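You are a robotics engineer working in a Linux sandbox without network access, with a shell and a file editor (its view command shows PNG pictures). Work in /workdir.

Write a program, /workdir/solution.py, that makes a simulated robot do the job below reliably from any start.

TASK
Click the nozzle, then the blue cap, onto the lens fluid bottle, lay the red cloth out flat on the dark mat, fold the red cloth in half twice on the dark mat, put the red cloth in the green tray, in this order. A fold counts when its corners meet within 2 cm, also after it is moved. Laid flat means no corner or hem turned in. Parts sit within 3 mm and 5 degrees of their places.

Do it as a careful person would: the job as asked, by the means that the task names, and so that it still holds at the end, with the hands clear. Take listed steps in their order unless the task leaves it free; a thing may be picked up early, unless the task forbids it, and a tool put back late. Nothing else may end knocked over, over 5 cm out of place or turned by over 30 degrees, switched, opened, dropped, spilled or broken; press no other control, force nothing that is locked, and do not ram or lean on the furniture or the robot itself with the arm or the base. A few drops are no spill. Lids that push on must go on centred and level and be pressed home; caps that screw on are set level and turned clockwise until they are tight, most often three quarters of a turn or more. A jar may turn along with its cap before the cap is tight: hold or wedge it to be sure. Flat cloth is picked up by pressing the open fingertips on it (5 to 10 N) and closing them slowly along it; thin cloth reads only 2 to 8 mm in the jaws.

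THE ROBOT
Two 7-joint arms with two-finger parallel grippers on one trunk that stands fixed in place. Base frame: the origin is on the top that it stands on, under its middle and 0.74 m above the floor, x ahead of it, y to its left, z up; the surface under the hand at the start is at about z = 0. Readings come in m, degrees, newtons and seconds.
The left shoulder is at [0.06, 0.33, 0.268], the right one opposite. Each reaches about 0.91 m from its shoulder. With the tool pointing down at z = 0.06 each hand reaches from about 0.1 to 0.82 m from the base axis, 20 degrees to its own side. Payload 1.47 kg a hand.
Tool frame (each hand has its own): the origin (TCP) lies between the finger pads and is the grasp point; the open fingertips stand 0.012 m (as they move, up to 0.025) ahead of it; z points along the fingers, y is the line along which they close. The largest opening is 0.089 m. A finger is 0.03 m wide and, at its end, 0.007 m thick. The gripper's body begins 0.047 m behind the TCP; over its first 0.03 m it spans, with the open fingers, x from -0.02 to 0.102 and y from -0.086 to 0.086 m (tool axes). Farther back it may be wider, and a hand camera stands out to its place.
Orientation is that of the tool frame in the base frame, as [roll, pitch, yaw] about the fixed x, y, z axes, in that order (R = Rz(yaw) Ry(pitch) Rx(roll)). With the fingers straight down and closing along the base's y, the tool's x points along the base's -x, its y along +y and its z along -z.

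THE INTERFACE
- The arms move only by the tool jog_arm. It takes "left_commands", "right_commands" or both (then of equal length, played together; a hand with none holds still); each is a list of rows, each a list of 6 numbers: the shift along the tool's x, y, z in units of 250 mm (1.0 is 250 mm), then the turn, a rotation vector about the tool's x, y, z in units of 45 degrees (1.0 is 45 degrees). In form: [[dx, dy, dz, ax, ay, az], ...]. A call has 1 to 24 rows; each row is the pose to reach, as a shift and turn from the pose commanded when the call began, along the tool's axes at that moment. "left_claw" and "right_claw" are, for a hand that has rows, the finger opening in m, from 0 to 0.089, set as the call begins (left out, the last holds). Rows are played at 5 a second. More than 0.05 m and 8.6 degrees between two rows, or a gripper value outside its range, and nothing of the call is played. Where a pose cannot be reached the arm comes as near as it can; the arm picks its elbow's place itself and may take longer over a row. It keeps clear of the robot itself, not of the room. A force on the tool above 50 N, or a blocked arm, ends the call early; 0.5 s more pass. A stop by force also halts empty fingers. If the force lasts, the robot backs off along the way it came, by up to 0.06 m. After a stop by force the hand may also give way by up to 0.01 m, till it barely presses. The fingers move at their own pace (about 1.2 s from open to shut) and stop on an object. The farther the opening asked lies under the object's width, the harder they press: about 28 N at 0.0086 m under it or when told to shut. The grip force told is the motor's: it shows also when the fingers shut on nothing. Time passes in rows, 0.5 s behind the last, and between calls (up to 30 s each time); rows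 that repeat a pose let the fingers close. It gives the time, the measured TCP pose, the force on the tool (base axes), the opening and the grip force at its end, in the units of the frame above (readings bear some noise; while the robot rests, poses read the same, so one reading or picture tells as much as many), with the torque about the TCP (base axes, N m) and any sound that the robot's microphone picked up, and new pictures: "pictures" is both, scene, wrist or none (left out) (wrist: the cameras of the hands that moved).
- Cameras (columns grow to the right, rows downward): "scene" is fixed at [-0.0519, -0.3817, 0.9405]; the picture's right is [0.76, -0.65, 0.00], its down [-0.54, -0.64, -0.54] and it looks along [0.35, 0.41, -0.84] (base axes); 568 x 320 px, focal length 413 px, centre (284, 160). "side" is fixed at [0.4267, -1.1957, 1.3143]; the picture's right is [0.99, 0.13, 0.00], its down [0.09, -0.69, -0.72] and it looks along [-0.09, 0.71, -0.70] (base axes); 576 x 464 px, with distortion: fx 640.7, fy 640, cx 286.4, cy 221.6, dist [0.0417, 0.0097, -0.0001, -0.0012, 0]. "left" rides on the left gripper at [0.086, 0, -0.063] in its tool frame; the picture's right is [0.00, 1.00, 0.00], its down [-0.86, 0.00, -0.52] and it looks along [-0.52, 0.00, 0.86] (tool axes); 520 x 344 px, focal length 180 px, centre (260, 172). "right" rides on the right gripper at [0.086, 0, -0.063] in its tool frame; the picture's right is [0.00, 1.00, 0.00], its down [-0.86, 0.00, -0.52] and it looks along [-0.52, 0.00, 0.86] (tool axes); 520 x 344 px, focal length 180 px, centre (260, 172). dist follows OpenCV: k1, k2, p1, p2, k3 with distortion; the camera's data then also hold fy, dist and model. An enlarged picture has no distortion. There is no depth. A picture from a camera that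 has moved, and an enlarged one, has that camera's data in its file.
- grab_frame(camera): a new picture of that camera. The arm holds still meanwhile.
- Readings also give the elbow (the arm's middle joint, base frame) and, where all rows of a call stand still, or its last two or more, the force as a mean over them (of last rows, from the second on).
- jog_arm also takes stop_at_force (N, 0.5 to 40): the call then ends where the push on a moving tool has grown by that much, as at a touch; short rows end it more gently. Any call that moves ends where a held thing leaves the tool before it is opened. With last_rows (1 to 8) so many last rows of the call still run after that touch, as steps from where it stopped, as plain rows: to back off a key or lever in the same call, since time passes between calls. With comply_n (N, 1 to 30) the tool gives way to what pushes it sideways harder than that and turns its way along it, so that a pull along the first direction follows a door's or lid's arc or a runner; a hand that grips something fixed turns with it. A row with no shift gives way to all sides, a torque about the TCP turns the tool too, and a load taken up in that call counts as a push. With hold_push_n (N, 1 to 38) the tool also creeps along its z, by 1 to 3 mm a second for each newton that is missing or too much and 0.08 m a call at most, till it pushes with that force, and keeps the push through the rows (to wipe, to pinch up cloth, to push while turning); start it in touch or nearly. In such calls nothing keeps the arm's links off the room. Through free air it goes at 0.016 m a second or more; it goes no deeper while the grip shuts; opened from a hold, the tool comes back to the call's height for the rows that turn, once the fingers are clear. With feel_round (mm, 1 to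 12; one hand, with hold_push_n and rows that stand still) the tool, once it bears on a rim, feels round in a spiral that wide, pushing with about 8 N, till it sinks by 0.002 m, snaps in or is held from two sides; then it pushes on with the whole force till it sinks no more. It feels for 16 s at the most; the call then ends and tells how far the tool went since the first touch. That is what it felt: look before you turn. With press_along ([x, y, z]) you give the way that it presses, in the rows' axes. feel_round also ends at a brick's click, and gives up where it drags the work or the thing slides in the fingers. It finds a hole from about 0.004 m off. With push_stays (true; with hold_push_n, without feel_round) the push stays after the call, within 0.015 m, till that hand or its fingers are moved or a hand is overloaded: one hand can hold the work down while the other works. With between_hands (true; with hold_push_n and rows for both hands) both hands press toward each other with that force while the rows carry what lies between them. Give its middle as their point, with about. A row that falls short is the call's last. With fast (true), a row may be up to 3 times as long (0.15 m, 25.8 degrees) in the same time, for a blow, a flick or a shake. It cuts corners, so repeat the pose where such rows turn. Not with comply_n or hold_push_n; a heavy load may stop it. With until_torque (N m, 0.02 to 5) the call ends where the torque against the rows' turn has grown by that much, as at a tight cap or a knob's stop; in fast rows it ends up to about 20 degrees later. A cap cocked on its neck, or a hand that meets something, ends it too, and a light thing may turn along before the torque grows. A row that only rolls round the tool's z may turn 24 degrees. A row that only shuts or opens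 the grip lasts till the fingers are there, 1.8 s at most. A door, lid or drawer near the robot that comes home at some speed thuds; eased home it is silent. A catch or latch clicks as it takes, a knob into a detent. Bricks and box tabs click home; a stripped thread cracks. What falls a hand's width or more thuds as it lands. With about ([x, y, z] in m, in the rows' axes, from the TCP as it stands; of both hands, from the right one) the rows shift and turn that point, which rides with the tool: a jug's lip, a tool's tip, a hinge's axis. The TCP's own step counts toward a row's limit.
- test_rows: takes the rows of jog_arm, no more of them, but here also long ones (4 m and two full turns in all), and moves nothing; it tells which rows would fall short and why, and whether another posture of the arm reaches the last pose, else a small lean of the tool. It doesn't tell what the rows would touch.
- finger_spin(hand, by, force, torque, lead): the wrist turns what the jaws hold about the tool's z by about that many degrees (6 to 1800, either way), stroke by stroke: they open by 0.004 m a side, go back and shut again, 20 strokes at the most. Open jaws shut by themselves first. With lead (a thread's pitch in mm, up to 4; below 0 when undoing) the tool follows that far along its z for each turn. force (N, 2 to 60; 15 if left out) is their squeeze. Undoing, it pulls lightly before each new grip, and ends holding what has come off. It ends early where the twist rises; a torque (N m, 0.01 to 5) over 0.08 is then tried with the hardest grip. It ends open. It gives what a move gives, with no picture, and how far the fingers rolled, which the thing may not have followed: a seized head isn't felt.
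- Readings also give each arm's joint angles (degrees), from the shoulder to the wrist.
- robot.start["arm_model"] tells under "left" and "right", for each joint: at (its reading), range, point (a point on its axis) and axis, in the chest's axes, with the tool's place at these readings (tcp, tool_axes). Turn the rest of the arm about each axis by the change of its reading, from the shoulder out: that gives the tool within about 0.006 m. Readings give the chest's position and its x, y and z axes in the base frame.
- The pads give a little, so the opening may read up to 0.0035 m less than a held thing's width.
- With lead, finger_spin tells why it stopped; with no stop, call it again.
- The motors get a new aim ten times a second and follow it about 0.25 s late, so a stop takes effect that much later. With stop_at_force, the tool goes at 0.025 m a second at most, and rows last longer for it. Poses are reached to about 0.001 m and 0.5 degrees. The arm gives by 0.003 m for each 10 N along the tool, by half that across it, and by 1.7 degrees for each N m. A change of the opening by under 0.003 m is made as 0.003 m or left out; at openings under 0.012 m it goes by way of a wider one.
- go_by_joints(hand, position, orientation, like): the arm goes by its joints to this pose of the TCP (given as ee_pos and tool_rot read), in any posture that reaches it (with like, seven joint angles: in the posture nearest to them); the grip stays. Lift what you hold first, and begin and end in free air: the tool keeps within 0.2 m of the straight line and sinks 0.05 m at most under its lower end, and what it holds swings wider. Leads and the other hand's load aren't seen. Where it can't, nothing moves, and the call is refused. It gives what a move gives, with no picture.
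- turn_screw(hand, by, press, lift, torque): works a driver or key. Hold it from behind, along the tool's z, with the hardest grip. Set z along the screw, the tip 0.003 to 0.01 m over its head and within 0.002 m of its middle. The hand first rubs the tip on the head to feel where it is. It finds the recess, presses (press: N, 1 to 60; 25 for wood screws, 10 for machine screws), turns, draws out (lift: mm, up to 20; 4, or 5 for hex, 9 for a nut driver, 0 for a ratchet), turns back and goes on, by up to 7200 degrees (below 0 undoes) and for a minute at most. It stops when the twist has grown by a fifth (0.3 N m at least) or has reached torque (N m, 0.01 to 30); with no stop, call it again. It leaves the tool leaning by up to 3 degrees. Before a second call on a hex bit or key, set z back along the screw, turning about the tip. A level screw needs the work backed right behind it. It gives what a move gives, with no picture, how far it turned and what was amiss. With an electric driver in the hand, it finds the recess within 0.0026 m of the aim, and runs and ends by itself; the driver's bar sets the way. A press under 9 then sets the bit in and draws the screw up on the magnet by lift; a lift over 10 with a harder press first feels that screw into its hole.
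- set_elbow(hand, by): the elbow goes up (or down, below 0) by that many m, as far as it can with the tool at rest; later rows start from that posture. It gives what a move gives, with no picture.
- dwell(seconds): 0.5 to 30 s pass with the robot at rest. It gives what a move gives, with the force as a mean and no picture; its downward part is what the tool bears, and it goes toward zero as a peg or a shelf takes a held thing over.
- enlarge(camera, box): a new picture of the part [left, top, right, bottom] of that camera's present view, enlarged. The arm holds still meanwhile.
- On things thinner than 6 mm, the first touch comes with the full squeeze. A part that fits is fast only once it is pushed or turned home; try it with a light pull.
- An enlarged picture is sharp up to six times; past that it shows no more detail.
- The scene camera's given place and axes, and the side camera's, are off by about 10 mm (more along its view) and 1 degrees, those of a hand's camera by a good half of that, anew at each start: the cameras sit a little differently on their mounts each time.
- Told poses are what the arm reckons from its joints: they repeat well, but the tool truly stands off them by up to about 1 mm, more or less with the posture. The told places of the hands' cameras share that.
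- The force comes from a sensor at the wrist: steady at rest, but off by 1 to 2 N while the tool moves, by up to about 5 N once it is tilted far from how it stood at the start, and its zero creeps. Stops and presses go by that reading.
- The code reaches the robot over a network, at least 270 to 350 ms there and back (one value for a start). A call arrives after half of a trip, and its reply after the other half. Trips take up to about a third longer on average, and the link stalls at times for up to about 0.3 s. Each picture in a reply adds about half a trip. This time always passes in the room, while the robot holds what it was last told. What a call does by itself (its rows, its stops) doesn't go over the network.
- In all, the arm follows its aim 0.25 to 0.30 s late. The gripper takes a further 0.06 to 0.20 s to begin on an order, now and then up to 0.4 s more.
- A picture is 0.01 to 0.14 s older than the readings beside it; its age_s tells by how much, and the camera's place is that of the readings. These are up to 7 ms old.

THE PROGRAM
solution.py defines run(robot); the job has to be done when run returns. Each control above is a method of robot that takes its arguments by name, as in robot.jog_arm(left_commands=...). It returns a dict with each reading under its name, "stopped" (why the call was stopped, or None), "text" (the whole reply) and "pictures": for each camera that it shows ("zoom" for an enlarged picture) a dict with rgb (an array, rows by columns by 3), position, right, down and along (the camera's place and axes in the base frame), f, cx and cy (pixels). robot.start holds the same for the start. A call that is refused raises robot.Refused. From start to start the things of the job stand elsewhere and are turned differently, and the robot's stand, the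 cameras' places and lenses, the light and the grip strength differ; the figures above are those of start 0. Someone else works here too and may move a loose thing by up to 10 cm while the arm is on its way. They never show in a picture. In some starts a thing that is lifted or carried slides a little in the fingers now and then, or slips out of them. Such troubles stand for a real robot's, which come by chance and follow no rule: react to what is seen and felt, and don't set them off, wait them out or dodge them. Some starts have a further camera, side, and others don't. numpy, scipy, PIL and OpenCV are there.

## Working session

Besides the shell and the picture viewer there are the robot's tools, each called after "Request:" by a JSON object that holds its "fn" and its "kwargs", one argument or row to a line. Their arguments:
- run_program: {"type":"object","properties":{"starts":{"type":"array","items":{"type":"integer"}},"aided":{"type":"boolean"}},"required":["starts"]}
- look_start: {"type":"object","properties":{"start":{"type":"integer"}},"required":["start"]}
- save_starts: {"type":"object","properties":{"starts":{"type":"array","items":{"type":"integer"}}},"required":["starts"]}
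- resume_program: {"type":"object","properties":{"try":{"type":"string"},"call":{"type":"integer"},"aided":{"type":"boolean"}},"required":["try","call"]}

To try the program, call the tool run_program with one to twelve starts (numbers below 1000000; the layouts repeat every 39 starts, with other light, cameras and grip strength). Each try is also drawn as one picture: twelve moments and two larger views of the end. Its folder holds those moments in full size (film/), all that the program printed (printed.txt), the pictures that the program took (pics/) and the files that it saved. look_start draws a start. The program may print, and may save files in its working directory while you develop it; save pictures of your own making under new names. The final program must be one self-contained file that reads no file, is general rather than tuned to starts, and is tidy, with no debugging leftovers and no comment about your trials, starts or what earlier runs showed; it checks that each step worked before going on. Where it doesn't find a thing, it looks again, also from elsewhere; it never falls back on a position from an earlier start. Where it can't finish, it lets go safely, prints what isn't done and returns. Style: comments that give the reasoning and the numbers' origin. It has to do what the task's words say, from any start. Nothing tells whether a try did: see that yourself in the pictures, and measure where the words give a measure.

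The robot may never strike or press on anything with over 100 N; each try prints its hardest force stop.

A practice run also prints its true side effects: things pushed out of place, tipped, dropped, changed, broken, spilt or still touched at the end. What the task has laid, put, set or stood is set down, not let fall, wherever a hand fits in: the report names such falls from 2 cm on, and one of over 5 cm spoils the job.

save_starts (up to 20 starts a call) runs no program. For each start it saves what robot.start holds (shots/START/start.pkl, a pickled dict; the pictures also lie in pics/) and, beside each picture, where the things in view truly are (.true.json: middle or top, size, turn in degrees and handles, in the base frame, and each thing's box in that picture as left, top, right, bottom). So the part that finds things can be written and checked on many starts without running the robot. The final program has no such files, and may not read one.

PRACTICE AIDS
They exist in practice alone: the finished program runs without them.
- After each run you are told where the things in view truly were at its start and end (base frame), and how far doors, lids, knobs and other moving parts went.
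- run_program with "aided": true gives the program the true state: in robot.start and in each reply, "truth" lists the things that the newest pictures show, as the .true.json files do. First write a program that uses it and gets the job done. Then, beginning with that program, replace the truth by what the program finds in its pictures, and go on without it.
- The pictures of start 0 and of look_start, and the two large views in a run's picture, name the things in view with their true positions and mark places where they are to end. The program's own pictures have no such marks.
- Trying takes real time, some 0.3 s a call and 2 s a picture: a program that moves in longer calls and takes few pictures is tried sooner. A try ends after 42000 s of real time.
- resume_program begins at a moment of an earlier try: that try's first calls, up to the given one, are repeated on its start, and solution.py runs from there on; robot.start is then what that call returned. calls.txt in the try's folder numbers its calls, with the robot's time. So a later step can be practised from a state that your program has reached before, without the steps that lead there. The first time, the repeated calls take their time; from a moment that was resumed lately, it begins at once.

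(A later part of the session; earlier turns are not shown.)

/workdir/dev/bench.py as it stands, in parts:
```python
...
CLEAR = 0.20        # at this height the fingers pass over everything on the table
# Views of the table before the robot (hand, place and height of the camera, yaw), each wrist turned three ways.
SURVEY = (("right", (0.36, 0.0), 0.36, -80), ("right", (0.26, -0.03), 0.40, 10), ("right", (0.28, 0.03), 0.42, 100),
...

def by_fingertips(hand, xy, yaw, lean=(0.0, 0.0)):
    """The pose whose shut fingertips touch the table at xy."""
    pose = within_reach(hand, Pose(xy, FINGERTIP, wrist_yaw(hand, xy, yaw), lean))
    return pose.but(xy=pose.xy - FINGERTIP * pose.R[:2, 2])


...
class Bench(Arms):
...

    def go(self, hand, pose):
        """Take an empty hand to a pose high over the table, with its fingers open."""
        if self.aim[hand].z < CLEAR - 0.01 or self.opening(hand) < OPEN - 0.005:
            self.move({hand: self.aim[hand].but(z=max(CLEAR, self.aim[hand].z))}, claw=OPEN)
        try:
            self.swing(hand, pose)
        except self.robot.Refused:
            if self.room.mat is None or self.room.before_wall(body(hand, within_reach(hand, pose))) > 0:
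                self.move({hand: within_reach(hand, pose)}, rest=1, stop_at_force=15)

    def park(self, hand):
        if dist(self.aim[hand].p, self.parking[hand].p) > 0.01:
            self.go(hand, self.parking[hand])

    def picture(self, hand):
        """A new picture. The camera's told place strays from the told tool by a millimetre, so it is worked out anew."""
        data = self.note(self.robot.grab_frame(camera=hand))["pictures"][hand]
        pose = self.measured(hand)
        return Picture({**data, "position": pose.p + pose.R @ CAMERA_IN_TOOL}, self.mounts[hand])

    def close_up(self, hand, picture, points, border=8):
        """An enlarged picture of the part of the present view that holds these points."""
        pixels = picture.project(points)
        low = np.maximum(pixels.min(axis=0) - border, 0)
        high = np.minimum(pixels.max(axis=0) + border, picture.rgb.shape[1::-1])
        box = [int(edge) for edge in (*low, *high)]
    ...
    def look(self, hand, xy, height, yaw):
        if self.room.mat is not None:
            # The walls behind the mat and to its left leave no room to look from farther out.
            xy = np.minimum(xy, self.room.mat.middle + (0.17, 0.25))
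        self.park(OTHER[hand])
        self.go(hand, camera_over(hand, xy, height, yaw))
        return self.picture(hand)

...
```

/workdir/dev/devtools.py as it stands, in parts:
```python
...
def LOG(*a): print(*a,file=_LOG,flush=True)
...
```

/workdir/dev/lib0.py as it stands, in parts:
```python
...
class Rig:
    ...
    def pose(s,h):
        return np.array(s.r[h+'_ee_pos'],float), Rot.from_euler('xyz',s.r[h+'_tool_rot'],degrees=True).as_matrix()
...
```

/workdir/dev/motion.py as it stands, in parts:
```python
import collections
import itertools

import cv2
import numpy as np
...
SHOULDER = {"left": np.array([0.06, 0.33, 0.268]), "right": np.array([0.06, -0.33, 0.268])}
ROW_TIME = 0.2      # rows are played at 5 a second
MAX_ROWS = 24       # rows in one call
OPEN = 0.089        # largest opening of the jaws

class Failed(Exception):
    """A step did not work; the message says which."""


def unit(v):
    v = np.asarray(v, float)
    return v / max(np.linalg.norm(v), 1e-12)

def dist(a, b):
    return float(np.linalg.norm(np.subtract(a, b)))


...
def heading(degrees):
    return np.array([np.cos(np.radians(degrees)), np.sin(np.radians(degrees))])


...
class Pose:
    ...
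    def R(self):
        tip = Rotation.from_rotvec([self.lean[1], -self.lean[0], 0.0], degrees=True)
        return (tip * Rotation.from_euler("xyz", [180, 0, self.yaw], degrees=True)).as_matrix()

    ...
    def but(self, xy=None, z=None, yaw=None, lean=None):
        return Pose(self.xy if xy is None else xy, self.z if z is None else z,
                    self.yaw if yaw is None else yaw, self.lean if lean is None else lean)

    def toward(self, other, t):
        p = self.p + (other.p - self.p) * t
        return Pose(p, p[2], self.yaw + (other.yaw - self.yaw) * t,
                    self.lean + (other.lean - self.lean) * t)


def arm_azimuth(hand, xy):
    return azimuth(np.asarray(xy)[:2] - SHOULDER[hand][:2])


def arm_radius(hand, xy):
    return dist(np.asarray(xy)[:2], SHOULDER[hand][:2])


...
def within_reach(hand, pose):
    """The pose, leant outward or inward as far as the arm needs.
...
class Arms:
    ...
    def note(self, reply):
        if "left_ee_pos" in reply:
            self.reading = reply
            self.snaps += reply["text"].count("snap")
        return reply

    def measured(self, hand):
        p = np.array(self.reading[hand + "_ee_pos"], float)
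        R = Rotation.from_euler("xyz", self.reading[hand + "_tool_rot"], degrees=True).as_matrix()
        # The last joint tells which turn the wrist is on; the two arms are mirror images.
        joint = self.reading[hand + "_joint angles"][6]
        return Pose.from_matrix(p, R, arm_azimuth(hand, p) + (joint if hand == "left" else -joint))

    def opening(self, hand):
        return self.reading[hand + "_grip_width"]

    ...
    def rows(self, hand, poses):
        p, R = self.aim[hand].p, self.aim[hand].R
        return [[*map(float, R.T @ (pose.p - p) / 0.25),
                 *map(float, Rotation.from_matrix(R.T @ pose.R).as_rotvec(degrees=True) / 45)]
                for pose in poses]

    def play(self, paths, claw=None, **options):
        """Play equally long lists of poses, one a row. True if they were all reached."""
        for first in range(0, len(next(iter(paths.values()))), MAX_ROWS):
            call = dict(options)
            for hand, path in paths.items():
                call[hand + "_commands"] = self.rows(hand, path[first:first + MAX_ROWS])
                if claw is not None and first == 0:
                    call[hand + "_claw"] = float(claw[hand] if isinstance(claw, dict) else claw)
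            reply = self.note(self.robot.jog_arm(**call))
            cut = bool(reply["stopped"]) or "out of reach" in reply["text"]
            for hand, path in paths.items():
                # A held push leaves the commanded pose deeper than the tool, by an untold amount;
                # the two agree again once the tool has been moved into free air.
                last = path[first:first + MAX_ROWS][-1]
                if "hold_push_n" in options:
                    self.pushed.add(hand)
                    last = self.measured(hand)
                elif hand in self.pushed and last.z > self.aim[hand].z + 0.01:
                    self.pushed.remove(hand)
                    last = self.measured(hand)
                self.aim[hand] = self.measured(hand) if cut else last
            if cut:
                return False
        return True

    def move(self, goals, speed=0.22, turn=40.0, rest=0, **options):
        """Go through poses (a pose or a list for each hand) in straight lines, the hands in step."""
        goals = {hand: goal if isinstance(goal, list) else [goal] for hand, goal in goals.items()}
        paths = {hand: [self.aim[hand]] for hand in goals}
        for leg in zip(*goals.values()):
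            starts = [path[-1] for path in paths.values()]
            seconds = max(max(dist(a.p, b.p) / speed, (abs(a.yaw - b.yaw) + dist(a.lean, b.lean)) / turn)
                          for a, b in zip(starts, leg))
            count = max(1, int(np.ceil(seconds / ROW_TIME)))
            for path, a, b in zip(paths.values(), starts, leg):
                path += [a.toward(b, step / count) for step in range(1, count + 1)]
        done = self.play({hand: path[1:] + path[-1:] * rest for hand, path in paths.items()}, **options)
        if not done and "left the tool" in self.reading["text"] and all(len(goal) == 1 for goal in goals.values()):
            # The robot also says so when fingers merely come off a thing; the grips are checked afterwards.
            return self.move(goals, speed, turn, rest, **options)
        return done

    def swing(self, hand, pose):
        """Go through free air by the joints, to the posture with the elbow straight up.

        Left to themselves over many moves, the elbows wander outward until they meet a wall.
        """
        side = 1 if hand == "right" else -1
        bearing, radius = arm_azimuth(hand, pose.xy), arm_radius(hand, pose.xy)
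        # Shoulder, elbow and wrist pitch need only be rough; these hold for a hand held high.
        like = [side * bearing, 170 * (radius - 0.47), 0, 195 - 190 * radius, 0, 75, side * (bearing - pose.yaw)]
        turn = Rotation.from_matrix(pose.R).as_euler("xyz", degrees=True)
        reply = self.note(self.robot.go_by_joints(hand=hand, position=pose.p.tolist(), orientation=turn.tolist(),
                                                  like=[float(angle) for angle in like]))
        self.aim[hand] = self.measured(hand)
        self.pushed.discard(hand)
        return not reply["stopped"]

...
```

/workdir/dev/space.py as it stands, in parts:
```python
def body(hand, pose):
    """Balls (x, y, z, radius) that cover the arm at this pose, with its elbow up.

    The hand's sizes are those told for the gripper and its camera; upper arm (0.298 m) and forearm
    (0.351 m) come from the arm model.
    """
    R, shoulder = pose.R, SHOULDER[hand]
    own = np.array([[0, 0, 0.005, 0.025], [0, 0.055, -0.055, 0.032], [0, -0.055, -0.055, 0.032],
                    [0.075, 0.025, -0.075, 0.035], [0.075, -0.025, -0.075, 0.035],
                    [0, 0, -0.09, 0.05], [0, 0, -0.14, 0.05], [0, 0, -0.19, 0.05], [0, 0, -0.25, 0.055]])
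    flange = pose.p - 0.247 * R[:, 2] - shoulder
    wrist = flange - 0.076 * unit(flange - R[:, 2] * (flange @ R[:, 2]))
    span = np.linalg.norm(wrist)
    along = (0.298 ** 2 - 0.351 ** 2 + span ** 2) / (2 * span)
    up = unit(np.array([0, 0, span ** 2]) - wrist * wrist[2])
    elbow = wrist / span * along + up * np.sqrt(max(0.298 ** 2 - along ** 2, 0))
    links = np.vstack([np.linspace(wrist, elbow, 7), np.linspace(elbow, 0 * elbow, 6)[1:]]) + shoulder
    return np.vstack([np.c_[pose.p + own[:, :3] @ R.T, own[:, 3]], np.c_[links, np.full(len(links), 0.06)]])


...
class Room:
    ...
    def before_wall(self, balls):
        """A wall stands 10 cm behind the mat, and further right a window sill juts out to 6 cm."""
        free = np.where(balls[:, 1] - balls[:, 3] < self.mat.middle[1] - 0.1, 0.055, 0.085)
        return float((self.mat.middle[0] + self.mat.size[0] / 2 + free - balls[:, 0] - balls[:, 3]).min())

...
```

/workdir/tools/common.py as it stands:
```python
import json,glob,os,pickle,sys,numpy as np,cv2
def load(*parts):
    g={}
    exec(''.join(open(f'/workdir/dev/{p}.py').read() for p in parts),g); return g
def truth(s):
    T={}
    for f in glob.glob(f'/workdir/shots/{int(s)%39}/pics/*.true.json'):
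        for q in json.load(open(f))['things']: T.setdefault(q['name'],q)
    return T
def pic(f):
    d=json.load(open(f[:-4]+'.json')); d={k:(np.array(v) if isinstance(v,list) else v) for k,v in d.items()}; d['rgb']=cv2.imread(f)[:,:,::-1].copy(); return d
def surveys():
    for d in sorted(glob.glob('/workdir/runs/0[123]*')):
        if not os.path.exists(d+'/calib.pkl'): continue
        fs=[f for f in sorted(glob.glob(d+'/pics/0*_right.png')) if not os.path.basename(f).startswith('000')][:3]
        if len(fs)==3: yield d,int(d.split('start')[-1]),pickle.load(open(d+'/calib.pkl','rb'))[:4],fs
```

```bash
cd /workdir && grep -h "left the tool" runs/04*/log.txt runs/03[79]*/log.txt | sed 's/.*\] //' | cut -c1-260 | sort | uniq -c | sort -rn | head -8; echo; grep -h "out of reach\|was blocked" runs/044*/log.txt | sed 's/.*J\[[-0-9, ]*\] //' | sed 's/[0-9.]\+/N/g' | cut -c1-250 | sort | uniq -c | sort -rn | head -12; python3 tools/armgap.py | head -40
```

```text
     10 stopped in row 3 (right hand): the held thing left the tool; the commanded pose is now the measured one
      5 stopped in row 2 (right hand): the held thing left the tool; the commanded pose is now the measured one
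      4 stopped in row 2 (left hand): the held thing left the tool; the commanded pose is now the measured one
      2 stopped in row 1 (right hand): the held thing left the tool; the commanded pose is now the measured one
      1 stops so far: 2 / stopped in row 2 (left hand): the held thing left the tool; the commanded pose is now the measured one
      1 stops so far: 1 / stopped in row 2 (left hand): the held thing left the tool; the commanded pose is now the measured one
      1 stopped in row 7 (right hand): the held thing left the tool; the commanded pose is now the measured one
      1 heard: thud / stopped in row 12 (right hand): the held thing left the tool; the commanded pose is now the measured one

     32 right hand out of reach, approached as far as the arm can: row N (row N: the arm would meet the other arm; short by N m and N degrees) / stops so far: N, the hardest at N N
      9 left hand out of reach, approached as far as the arm can: row N (row N: the arm would meet the robot's body; short by N m and N degrees)
      9 left hand out of reach, approached as far as the arm can: row N (row N: the arm would meet the other arm; short by N m and N degrees)
      6 left hand out of reach, approached as far as the arm can: row N (row N: the arm would meet the other arm; short by N m and N degrees) / stops so far: N, the hardest at N N
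      5 left hand out of reach, approached as far as the arm can: row N (row N: the arm would meet the robot's body; short by N m and N degrees) / stops so far: N, the hardest at N N
      2 stops so far: N, the hardest at N N / stopped in row N (left hand): the arm was blocked (arm near the other arm); the commanded pose is now the measured one
      2 right hand out of reach, approached as far as the arm can: row N (row N: the arm would meet the robot's body; short by N m and N degrees) / stops so far: N, the hardest at N N
      2 right hand out of reach, approached as far as the arm can: row N (row N: the arm would meet the other arm; short by N m and N degrees) / stops so far: N, the hardest at N N / stopped in row N (left hand): the arm was blocked (arm near the other arm);
      2 left hand out of reach, approached as far as the arm can: row N (row N: the arm would meet the other arm; short by N m and N degrees) / right hand out of reach, approached as far as the arm can: row N (row N: the arm would meet the other arm; short b
      1 the right upper arm leant on something, up to N N / stops so far: N / stopped in row N (left hand): the arm was blocked (hand on the other arm); the commanded pose is now the measured one
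      1 the left upper arm leant on something, up to N N / stops so far: N, the hardest at N N / stopped in row N (right hand): the arm was blocked (arm near the other arm); the commanded pose is now the measured one
      1 left hand out of reach, approached as far as the arm can: row N (row N: the arm would meet the robot's body; short by N m and N degrees) / stopped in row N (left hand): the force on the tool changed by as much as was asked (hand on the robot's body);
034_start12 seg 6 6 0.113 mine -0.018 6 2
034_start2 seg 6 6 0.098 mine -0.024 6 2
037_start1 seg 5 5 0.145 mine 0.011 8 9
037_start10 seg 6 6 0.113 mine -0.017 6 2
037_start15 seg 6 6 0.100 mine -0.016 6 2
037_start20 seg 6 6 0.186 mine 0.023 3 20
037_start27 seg 6 0 0.182 mine 0.037 2 20
037_start27 seg 5 0 0.147 mine 0.038 8 11
039_start1 seg 5 5 0.142 mine 0.013 8 9
039_start10 seg 6 6 0.117 mine -0.014 6 2
039_start15 seg 6 6 0.093 mine -0.024 6 2
039_start20 seg 6 6 0.177 mine 0.025 8 10
044_start1 seg 5 5 0.142 mine 0.013 8 9
044_start10 seg 6 6 0.119 mine -0.012 6 2
044_start17 seg 6 0 0.158 mine 0.035 8 11
044_start17 seg 6 0 0.160 mine 0.037 8 11
044_start20 seg 6 6 0.179 mine 0.022 3 20
044_start27 seg 6 0 0.183 mine 0.037 2 20
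044_start27 seg 5 0 0.143 mine 0.033 8 11
[[0.66  0.398 0.377 0.15  0.15  0.138 0.138]
 [0.37  0.216 0.216 0.138 0.138 0.138 0.138]
 [0.37  0.215 0.209 0.189 0.189 0.189 0.233]
 [0.164 0.164 0.209 0.121 0.121 0.12  0.127]
 [0.164 0.164 0.241 0.121 0.121 0.12  0.127]
 [0.143 0.143 0.241 0.121 0.121 0.109 0.1  ]
 [0.143 0.143 0.286 0.123 0.123 0.109 0.094]]
```

```bash
cd /workdir && for s in 10 1 20 27; do echo "== $s"; grep -n -m1 -B4 -A3 "meet the other arm" runs/044_start$s/log.txt | sed 's/ real[0-9]*//; s/ F\[[^]]*\]//g; s/approached as far as the arm can//; s/ g[0-9.]* / /g' | cut -c1-270; done
```

```text
== 10
188-  #210 go_by_joints t293.8 {'hand': 'right'} | r n0 [0.1899, -0.232, 0.3371] w0.0889 J[55, -76, -1, 150, -11, 96, 43] 
189-LOOK 1 flat call 212 t 293.8 area 0.315 open 0.31 top 0.061 sides [226. 185. 226. 185.] miss [ 6. 26. 73. 28.] d [79, 128, 184, 232, 207, 183] [(None, 124), (3, 93), (None, 130), (0, 104), (None, 97), (None, 74), (None, 111)] box [226. 185.] tray [0.526, -0.136]
190-PAIR 3 h 0.17 worth 3.49 over False
191-  #213 go_by_joints t298.0 {'hand': 'right'} | r n0 [0.3301, -0.27, 0.3002] w0.0889 J[12, -40, 0, 140, 0, 81, 12] 
192:  #214 jog_arm t329.9 {'stop_at_force': 15} | l n20 [0.3577, -0.1647, 0.2049] w0.0889 J[-65, -57, 92, 92, 60, 85, 76] left hand out of reach, : row 18 (row 18: the arm would meet the other arm; short by 0.014 m and 1.0 degrees)
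193-  #215 go_by_joints t334.3 {'hand': 'right'} | r n0 [0.2274, -0.3637, 0.1998] w0.0889 J[-4, -58, -9, 162, -4, 84, -158] 
194-  #216 jog_arm t336.4 {'left_claw': 0.045, 'right_claw': 0.045} | l n6 [0.337, -0.2422, 0.0447] w0.0448 J[-75, -74, 107, 75, 68, 81, 89] | r n6 [0.2491, -0.343, 0.0502] w0.0452 J[1, -31, -11, 177, -4, 42, -155] 
195-  #217 jog_arm t338.6 {'stop_at_force': 3} | l n10 [0.3376, -0.2414, 0.0262] w0.0448 J[-75, -75, 108, 75, 69, 79, 89] stopped in row 6 (left hand): the force on the tool changed by as much as was asked; the commanded pose now lies on the row's line, as far along as 
== 1
143-  #161 jog_arm t247.8 {'hold_push_n': 6, 'left_claw': 0.0055, 'right_claw': 0.0055} | l n2 [0.193, -0.208, 0.0305] w0.0065 J[73, 32, 3, 108, -3, 40, -113] | r n2 [0.2815, -0.3257, 0.0261] w0.0031 J[-4, -21, 7, 178, 12, 24, 56] 
144-  #162 jog_arm t249.6 {'left_claw': 0.0, 'right_claw': 0.0} | l n1 [0.1933, -0.2079, 0.0313] w0.0043 J[73, 32, 3, 108, -3, 40, -113] | r n1 [0.2817, -0.3256, 0.0259] w0.0019 J[-4, -20, 7, 178, 12, 24, 56] 
145-  #163 jog_arm t251.2 {} | l n3 [0.1933, -0.2073, 0.0487] w0.0036 J[73, 30, 4, 108, -3, 42, -113] | r n3 [0.2802, -0.3256, 0.0444] w0.0019 J[-5, -27, 7, 177, 11, 31, 57] 
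146-PINCH [('left', 0.0036, 18.7), ('right', 0.0019, 28.2)]
147:  #164 jog_arm t253.1 {} | l n21 [0.1936, -0.2054, 0.1584] w0.0036 J[70, 20, 6, 104, -2, 57, -114] | r n21 [0.2784, -0.3235, 0.1759] w0.0019 J[-7, -56, 7, 168, 8, 66, 60] left hand out of reach, : row 4 (row 4: the arm would meet the other arm; short by 0.018 m and 
148-  #165 jog_arm t255.0 {'stop_at_force': 2} | l n20 [0.185, -0.1945, 0.1594] w0.0036 J[70, 17, 7, 107, -2, 56, -113] | r n20 [0.2872, -0.3355, 0.1733] w0.0019 J[-8, -53, 6, 167, 6, 64, 58] stopped in row 5 (left hand): the force on the tool changed by as much as was 
149-TAUT 0.169 ['left', 'right']
150-  #166 jog_arm t257.1 {} | l n6 [0.1864, -0.1953, 0.1568] w0.0036 J[70, 18, 7, 107, -2, 56, -113] | r n6 [0.2858, -0.3339, 0.1587] w0.0019 J[-8, -52, 6, 169, 7, 61, 58] 
== 20
129-  #147 go_by_joints t194.6 {'hand': 'right'} | r n0 [0.1876, -0.2311, 0.3365] w0.0888 J[57, -76, -1, 150, -12, 96, 44] 
130-LOOK 1 flat call 149 t 194.6 area 0.324 open 0.31 top 0.052 sides [235. 191. 235. 191.] miss [24. 28. 90. 33.] d [70, 147, 198, 219, 203, 159] [(3, 95), (None, 81), (0, 121), (None, 177), (None, 179), (None, 89), (2, 92), (None, 120)] box [235. 191.] tray [0.495, -0
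131-PAIR 3 h 0.2 worth 3.41 over False
132-  #150 go_by_joints t198.6 {'hand': 'right'} | r n0 [0.3297, -0.2697, 0.3003] w0.0888 J[12, -41, 0, 140, 0, 81, 12] 
133:  #151 jog_arm t230.0 {'stop_at_force': 15} | l n20 [0.184, -0.1623, 0.2018] w0.0888 J[-40, -43, 100, 99, 32, 80, -66] left hand out of reach, : row 19 (row 19: the arm would meet the other arm; short by 0.015 m and 3.0 degrees)
134-  #152 go_by_joints t232.2 {'hand': 'right'} | r n0 [0.3881, -0.283, 0.2004] w0.0888 J[12, -16, -7, 137, 4, 70, 28] 
135-  #153 jog_arm t234.0 {'left_claw': 0.045, 'right_claw': 0.045} | l n5 [0.2076, -0.1912, 0.0495] w0.0456 J[-58, -50, 124, 100, 35, 62, -68] | r n5 [0.3621, -0.2684, 0.0495] w0.0444 J[14, -3, -6, 153, 9, 40, 25] 
136-  #154 jog_arm t236.2 {'stop_at_force': 3} | l n10 [0.2079, -0.1918, 0.0274] w0.0456 J[-60, -51, 127, 100, 35, 59, -67] stopped in row 7 (left hand): the force on the tool changed by as much as was asked; the commanded pose now lies on the row's line, as far along a
== 27
124-LOOK 1 flat call 143 t 209.4 area 0.275 open 0.27 top 0.053 sides [133. 239. 133. 239.] miss [18. 38. 12. 19.] d [69, 141, 134, 222, 207, 185] [(None, 170), (3, 95), (None, 93), (None, 127), (0, 152), (None, 83), (1, 113), (2, 87)] box [133. 239.] tray [0.497, -0.10
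125-PAIR 2 h 0.17 worth 3.44 over False
126-  #144 go_by_joints t212.8 {'hand': 'right'} | r n0 [0.3309, -0.2705, 0.3002] w0.0888 J[12, -40, 0, 140, 0, 81, 12] 
127-  #145 jog_arm t239.5 {'stop_at_force': 15} | l n24 [0.1704, -0.0339, 0.2185] w0.0888 J[19, -26, 48, 135, 21, 65, -124] 
128:  #146 jog_arm t246.0 {'stop_at_force': 15} | l n8 [0.1516, -0.1656, 0.2054] w0.0888 J[23, 15, 62, 111, -15, 62, -128] left hand out of reach, : row 6 (row 6: the arm would meet the other arm; short by 0.024 m and 7.0 degrees)
129-  #147 jog_arm t255.8 {'stop_at_force': 15} | r n14 [0.2685, -0.4055, 0.1969] w0.0888 J[15, -97, -51, 169, -41, 81, 81] 
130-  #148 jog_arm t259.7 {'left_claw': 0.045, 'right_claw': 0.045} | l n5 [0.1579, -0.2159, 0.0991] w0.0456 J[118, 32, -43, 105, 27, 53, -167] | r n5 [0.2629, -0.3866, 0.0867] w0.0452 J[26, -74, -69, 172, -55, 71, 89] left hand out of reach, : row 3 (row 3: the arm wou
131-  #149 jog_arm t263.0 {'stop_at_force': 3} | l n20 [0.1602, -0.2289, 0.0488] w0.0456 J[111, 38, -36, 103, 29, 48, -170] left hand out of reach, : row 12 (row 12: the arm would meet the robot's body; short by 0.006 m and 0.0 degrees)
```

```bash
cd /workdir && for f in motion space bench cloth flatten fold assemble; do cp dev/$f.py dev/${f}_v4.py; done && python3 - <<'EOF'
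import re
def sub(f,a,b):
    s=open(f).read(); assert s.count(a)==1,(f,a,s.count(a)); open(f,'w').write(s.replace(a,b))
f='dev/motion.py'
sub(f,'import itertools\n','import itertools\nimport re\n')
s=open(f).read()
a=s.index('    def play(self'); b=s.index('    def swing(self')
s=s[:a]+'''    def play(self, paths, claw=None, **options):
        """Play equally long lists of poses, one a row. True if they were all reached."""
        first = 0
        while first < len(next(iter(paths.values()))):
            call = dict(options)
            for hand, path in paths.items():
                call[hand + "_commands"] = self.rows(hand, path[first:first + MAX_ROWS])
                if claw is not None and first == 0:
                    call[hand + "_claw"] = float(claw)
            reply = self.note(self.robot.jog_arm(**call))
            cut = bool(reply["stopped"]) or "out of reach" in reply["text"]
            for hand, path in paths.items():
                # A held push leaves the commanded pose deeper than the tool, by an untold amount;
                # the two agree again once the tool has been moved into free air.
                last = path[first:first + MAX_ROWS][-1]
                if "hold_push_n" in options:
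                    self.pushed.add(hand)
                    last = self.measured(hand)
                elif hand in self.pushed and last.z > self.aim[hand].z + 0.01:
                    self.pushed.remove(hand)
                    last = self.measured(hand)
                self.aim[hand] = self.measured(hand) if cut else last
            # The robot also tells of a lost thing when fingers merely come off one; the grips are checked afterwards.
            lost = re.search(r"row (\\d+) [^:]*: the held thing left", reply["text"])
            if lost:
                rest = {hand: path[first + int(lost[1]) - 1:] for hand, path in paths.items()}
                lead = self.paths({hand: path[0] for hand, path in rest.items()}, 0.15, 30)
                return self.play({hand: lead[hand] + rest[hand][1:] for hand in paths}, **options)
            if cut:
                return False
            first += MAX_ROWS
        return True

    def paths(self, goals, speed, turn):
        """Rows that go through poses (a pose or a list for each hand) in straight lines, the hands in step."""
        paths = {hand: [self.aim[hand]] for hand in goals}
        for leg in zip(*(goal if isinstance(goal, list) else [goal] for goal in goals.values())):
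            starts = [path[-1] for path in paths.values()]
            seconds = max(max(dist(a.p, b.p) / speed, (abs(a.yaw - b.yaw) + dist(a.lean, b.lean)) / turn)
                          for a, b in zip(starts, leg))
            count = max(1, int(np.ceil(seconds / ROW_TIME)))
            for path, a, b in zip(paths.values(), starts, leg):
                path += [a.toward(b, step / count) for step in range(1, count + 1)]
        return {hand: path[1:] for hand, path in paths.items()}

    def move(self, goals, speed=0.22, turn=40.0, rest=0, **options):
        """Go through poses at so many m and degrees a second, and rest for so many rows."""
        return self.play({hand: path + path[-1:] * rest for hand, path in self.paths(goals, speed, turn).items()}, **options)

    def can_go(self, goals):
        """Whether the robot, by its own reckoning, could go through these poses from here."""
        reply = self.robot.test_rows(**{hand + "_commands": self.rows(hand, path) for hand, path in goals.items()})
        LOG("TEST", reply["text"][:230])  #DEV
        return "would fall short" not in reply["text"]

'''+s[b:]
open(f,'w').write(s)
sub(f,'''class Failed(Exception):
    """A step did not work; the message says which."""
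''','''class Failed(Exception):
    """A step did not work; the message says which."""


class Setback(Exception):
    """A move on the cloth went amiss; the hands are free again, and it can be tried anew."""
''')
f='dev/space.py'
sub(f,'''    return np.vstack([np.c_[pose.p + own[:, :3] @ R.T, own[:, 3]], np.c_[links, np.full(len(links), 0.06)]])''',
'''    # The links are 0.12 m thick, and the robot keeps 0.04 m more away from its shoulders.
    radii = np.r_[np.full(6, 0.06), np.linspace(0.06, 0.10, 6)]
    return np.vstack([np.c_[pose.p + own[:, :3] @ R.T, own[:, 3]], np.c_[links, radii]])''')
f='dev/bench.py'
s=open(f).read()
a=s.index('    def go(self'); b=s.index('    def park(self')
s=s[:a]+'''    def go(self, hand, pose):
        """Take an empty hand to a pose high over the table, with its fingers open. True if it got there."""
        if self.aim[hand].z < CLEAR - 0.01 or self.opening(hand) < OPEN - 0.005:
            self.move({hand: self.aim[hand].but(z=max(CLEAR, self.aim[hand].z))}, claw=OPEN)
        stops = [pose]
        if self.room.mat is not None and self.arc_room(hand, self.aim[hand], pose) < 0.02:
            stops = [drawn_in(hand, end) for end in (self.aim[hand], pose) if arm_radius(hand, end.xy) > NEAR + 0.01] + stops
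        for stop in stops:
            try:
                if not self.swing(hand, stop):
                    return False
            except self.robot.Refused:
                if self.room.mat is None or self.room.before_wall(body(hand, within_reach(hand, stop))) > 0:
                    self.move({hand: within_reach(hand, stop)}, rest=1, stop_at_force=15)
        return dist(self.aim[hand].p, pose.p) < 0.015

    def arc_room(self, hand, a, b):
        """Going by its joints, a hand swings round its shoulder; how far from the wall does it stay at the least?"""
        radius = max(arm_radius(hand, a.xy), arm_radius(hand, b.xy))
        bearings = np.linspace(arm_azimuth(hand, a.xy), arm_azimuth(hand, b.xy), 9)
        poses = [a.toward(b, t).but(xy=SHOULDER[hand][:2] + radius * heading(bearing))
                 for t, bearing in zip(np.linspace(0, 1, 9), bearings)]
        return min(self.room.before_wall(body(hand, pose)[:9]) for pose in poses)

'''+s[b:]
s=s.replace('''def by_fingertips(hand''','''def drawn_in(hand, pose):
    return pose.but(xy=SHOULDER[hand][:2] + NEAR * heading(arm_azimuth(hand, pose.xy)), z=min(pose.z, 0.35), lean=(0, 0))


def by_fingertips(hand''',1)
s=s.replace('''# Views of the table''','''NEAR = 0.42         # this near its shoulder a hand can swing and turn clear of the wall
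# Views of the table''',1)
s=s.replace('''            xy = np.minimum(xy, self.room.mat.middle + (0.17, 0.25))
''','''            xy = np.minimum(xy, self.room.mat.middle + (0.17, 0.25))
        # Nor can the arm fold up so far as to look down close by its shoulder.
        xy = xy + heading(arm_azimuth(hand, xy)) * max(0.2 - arm_radius(hand, xy), 0)
''',1)
open(f,'w').write(s)
EOF
grep -n "claw=" dev/cloth.py dev/flatten.py dev/fold.py dev/assemble.py | grep "{" | grep -v "claw=[0-9Oos]" | head
```

```text
(no output)
```

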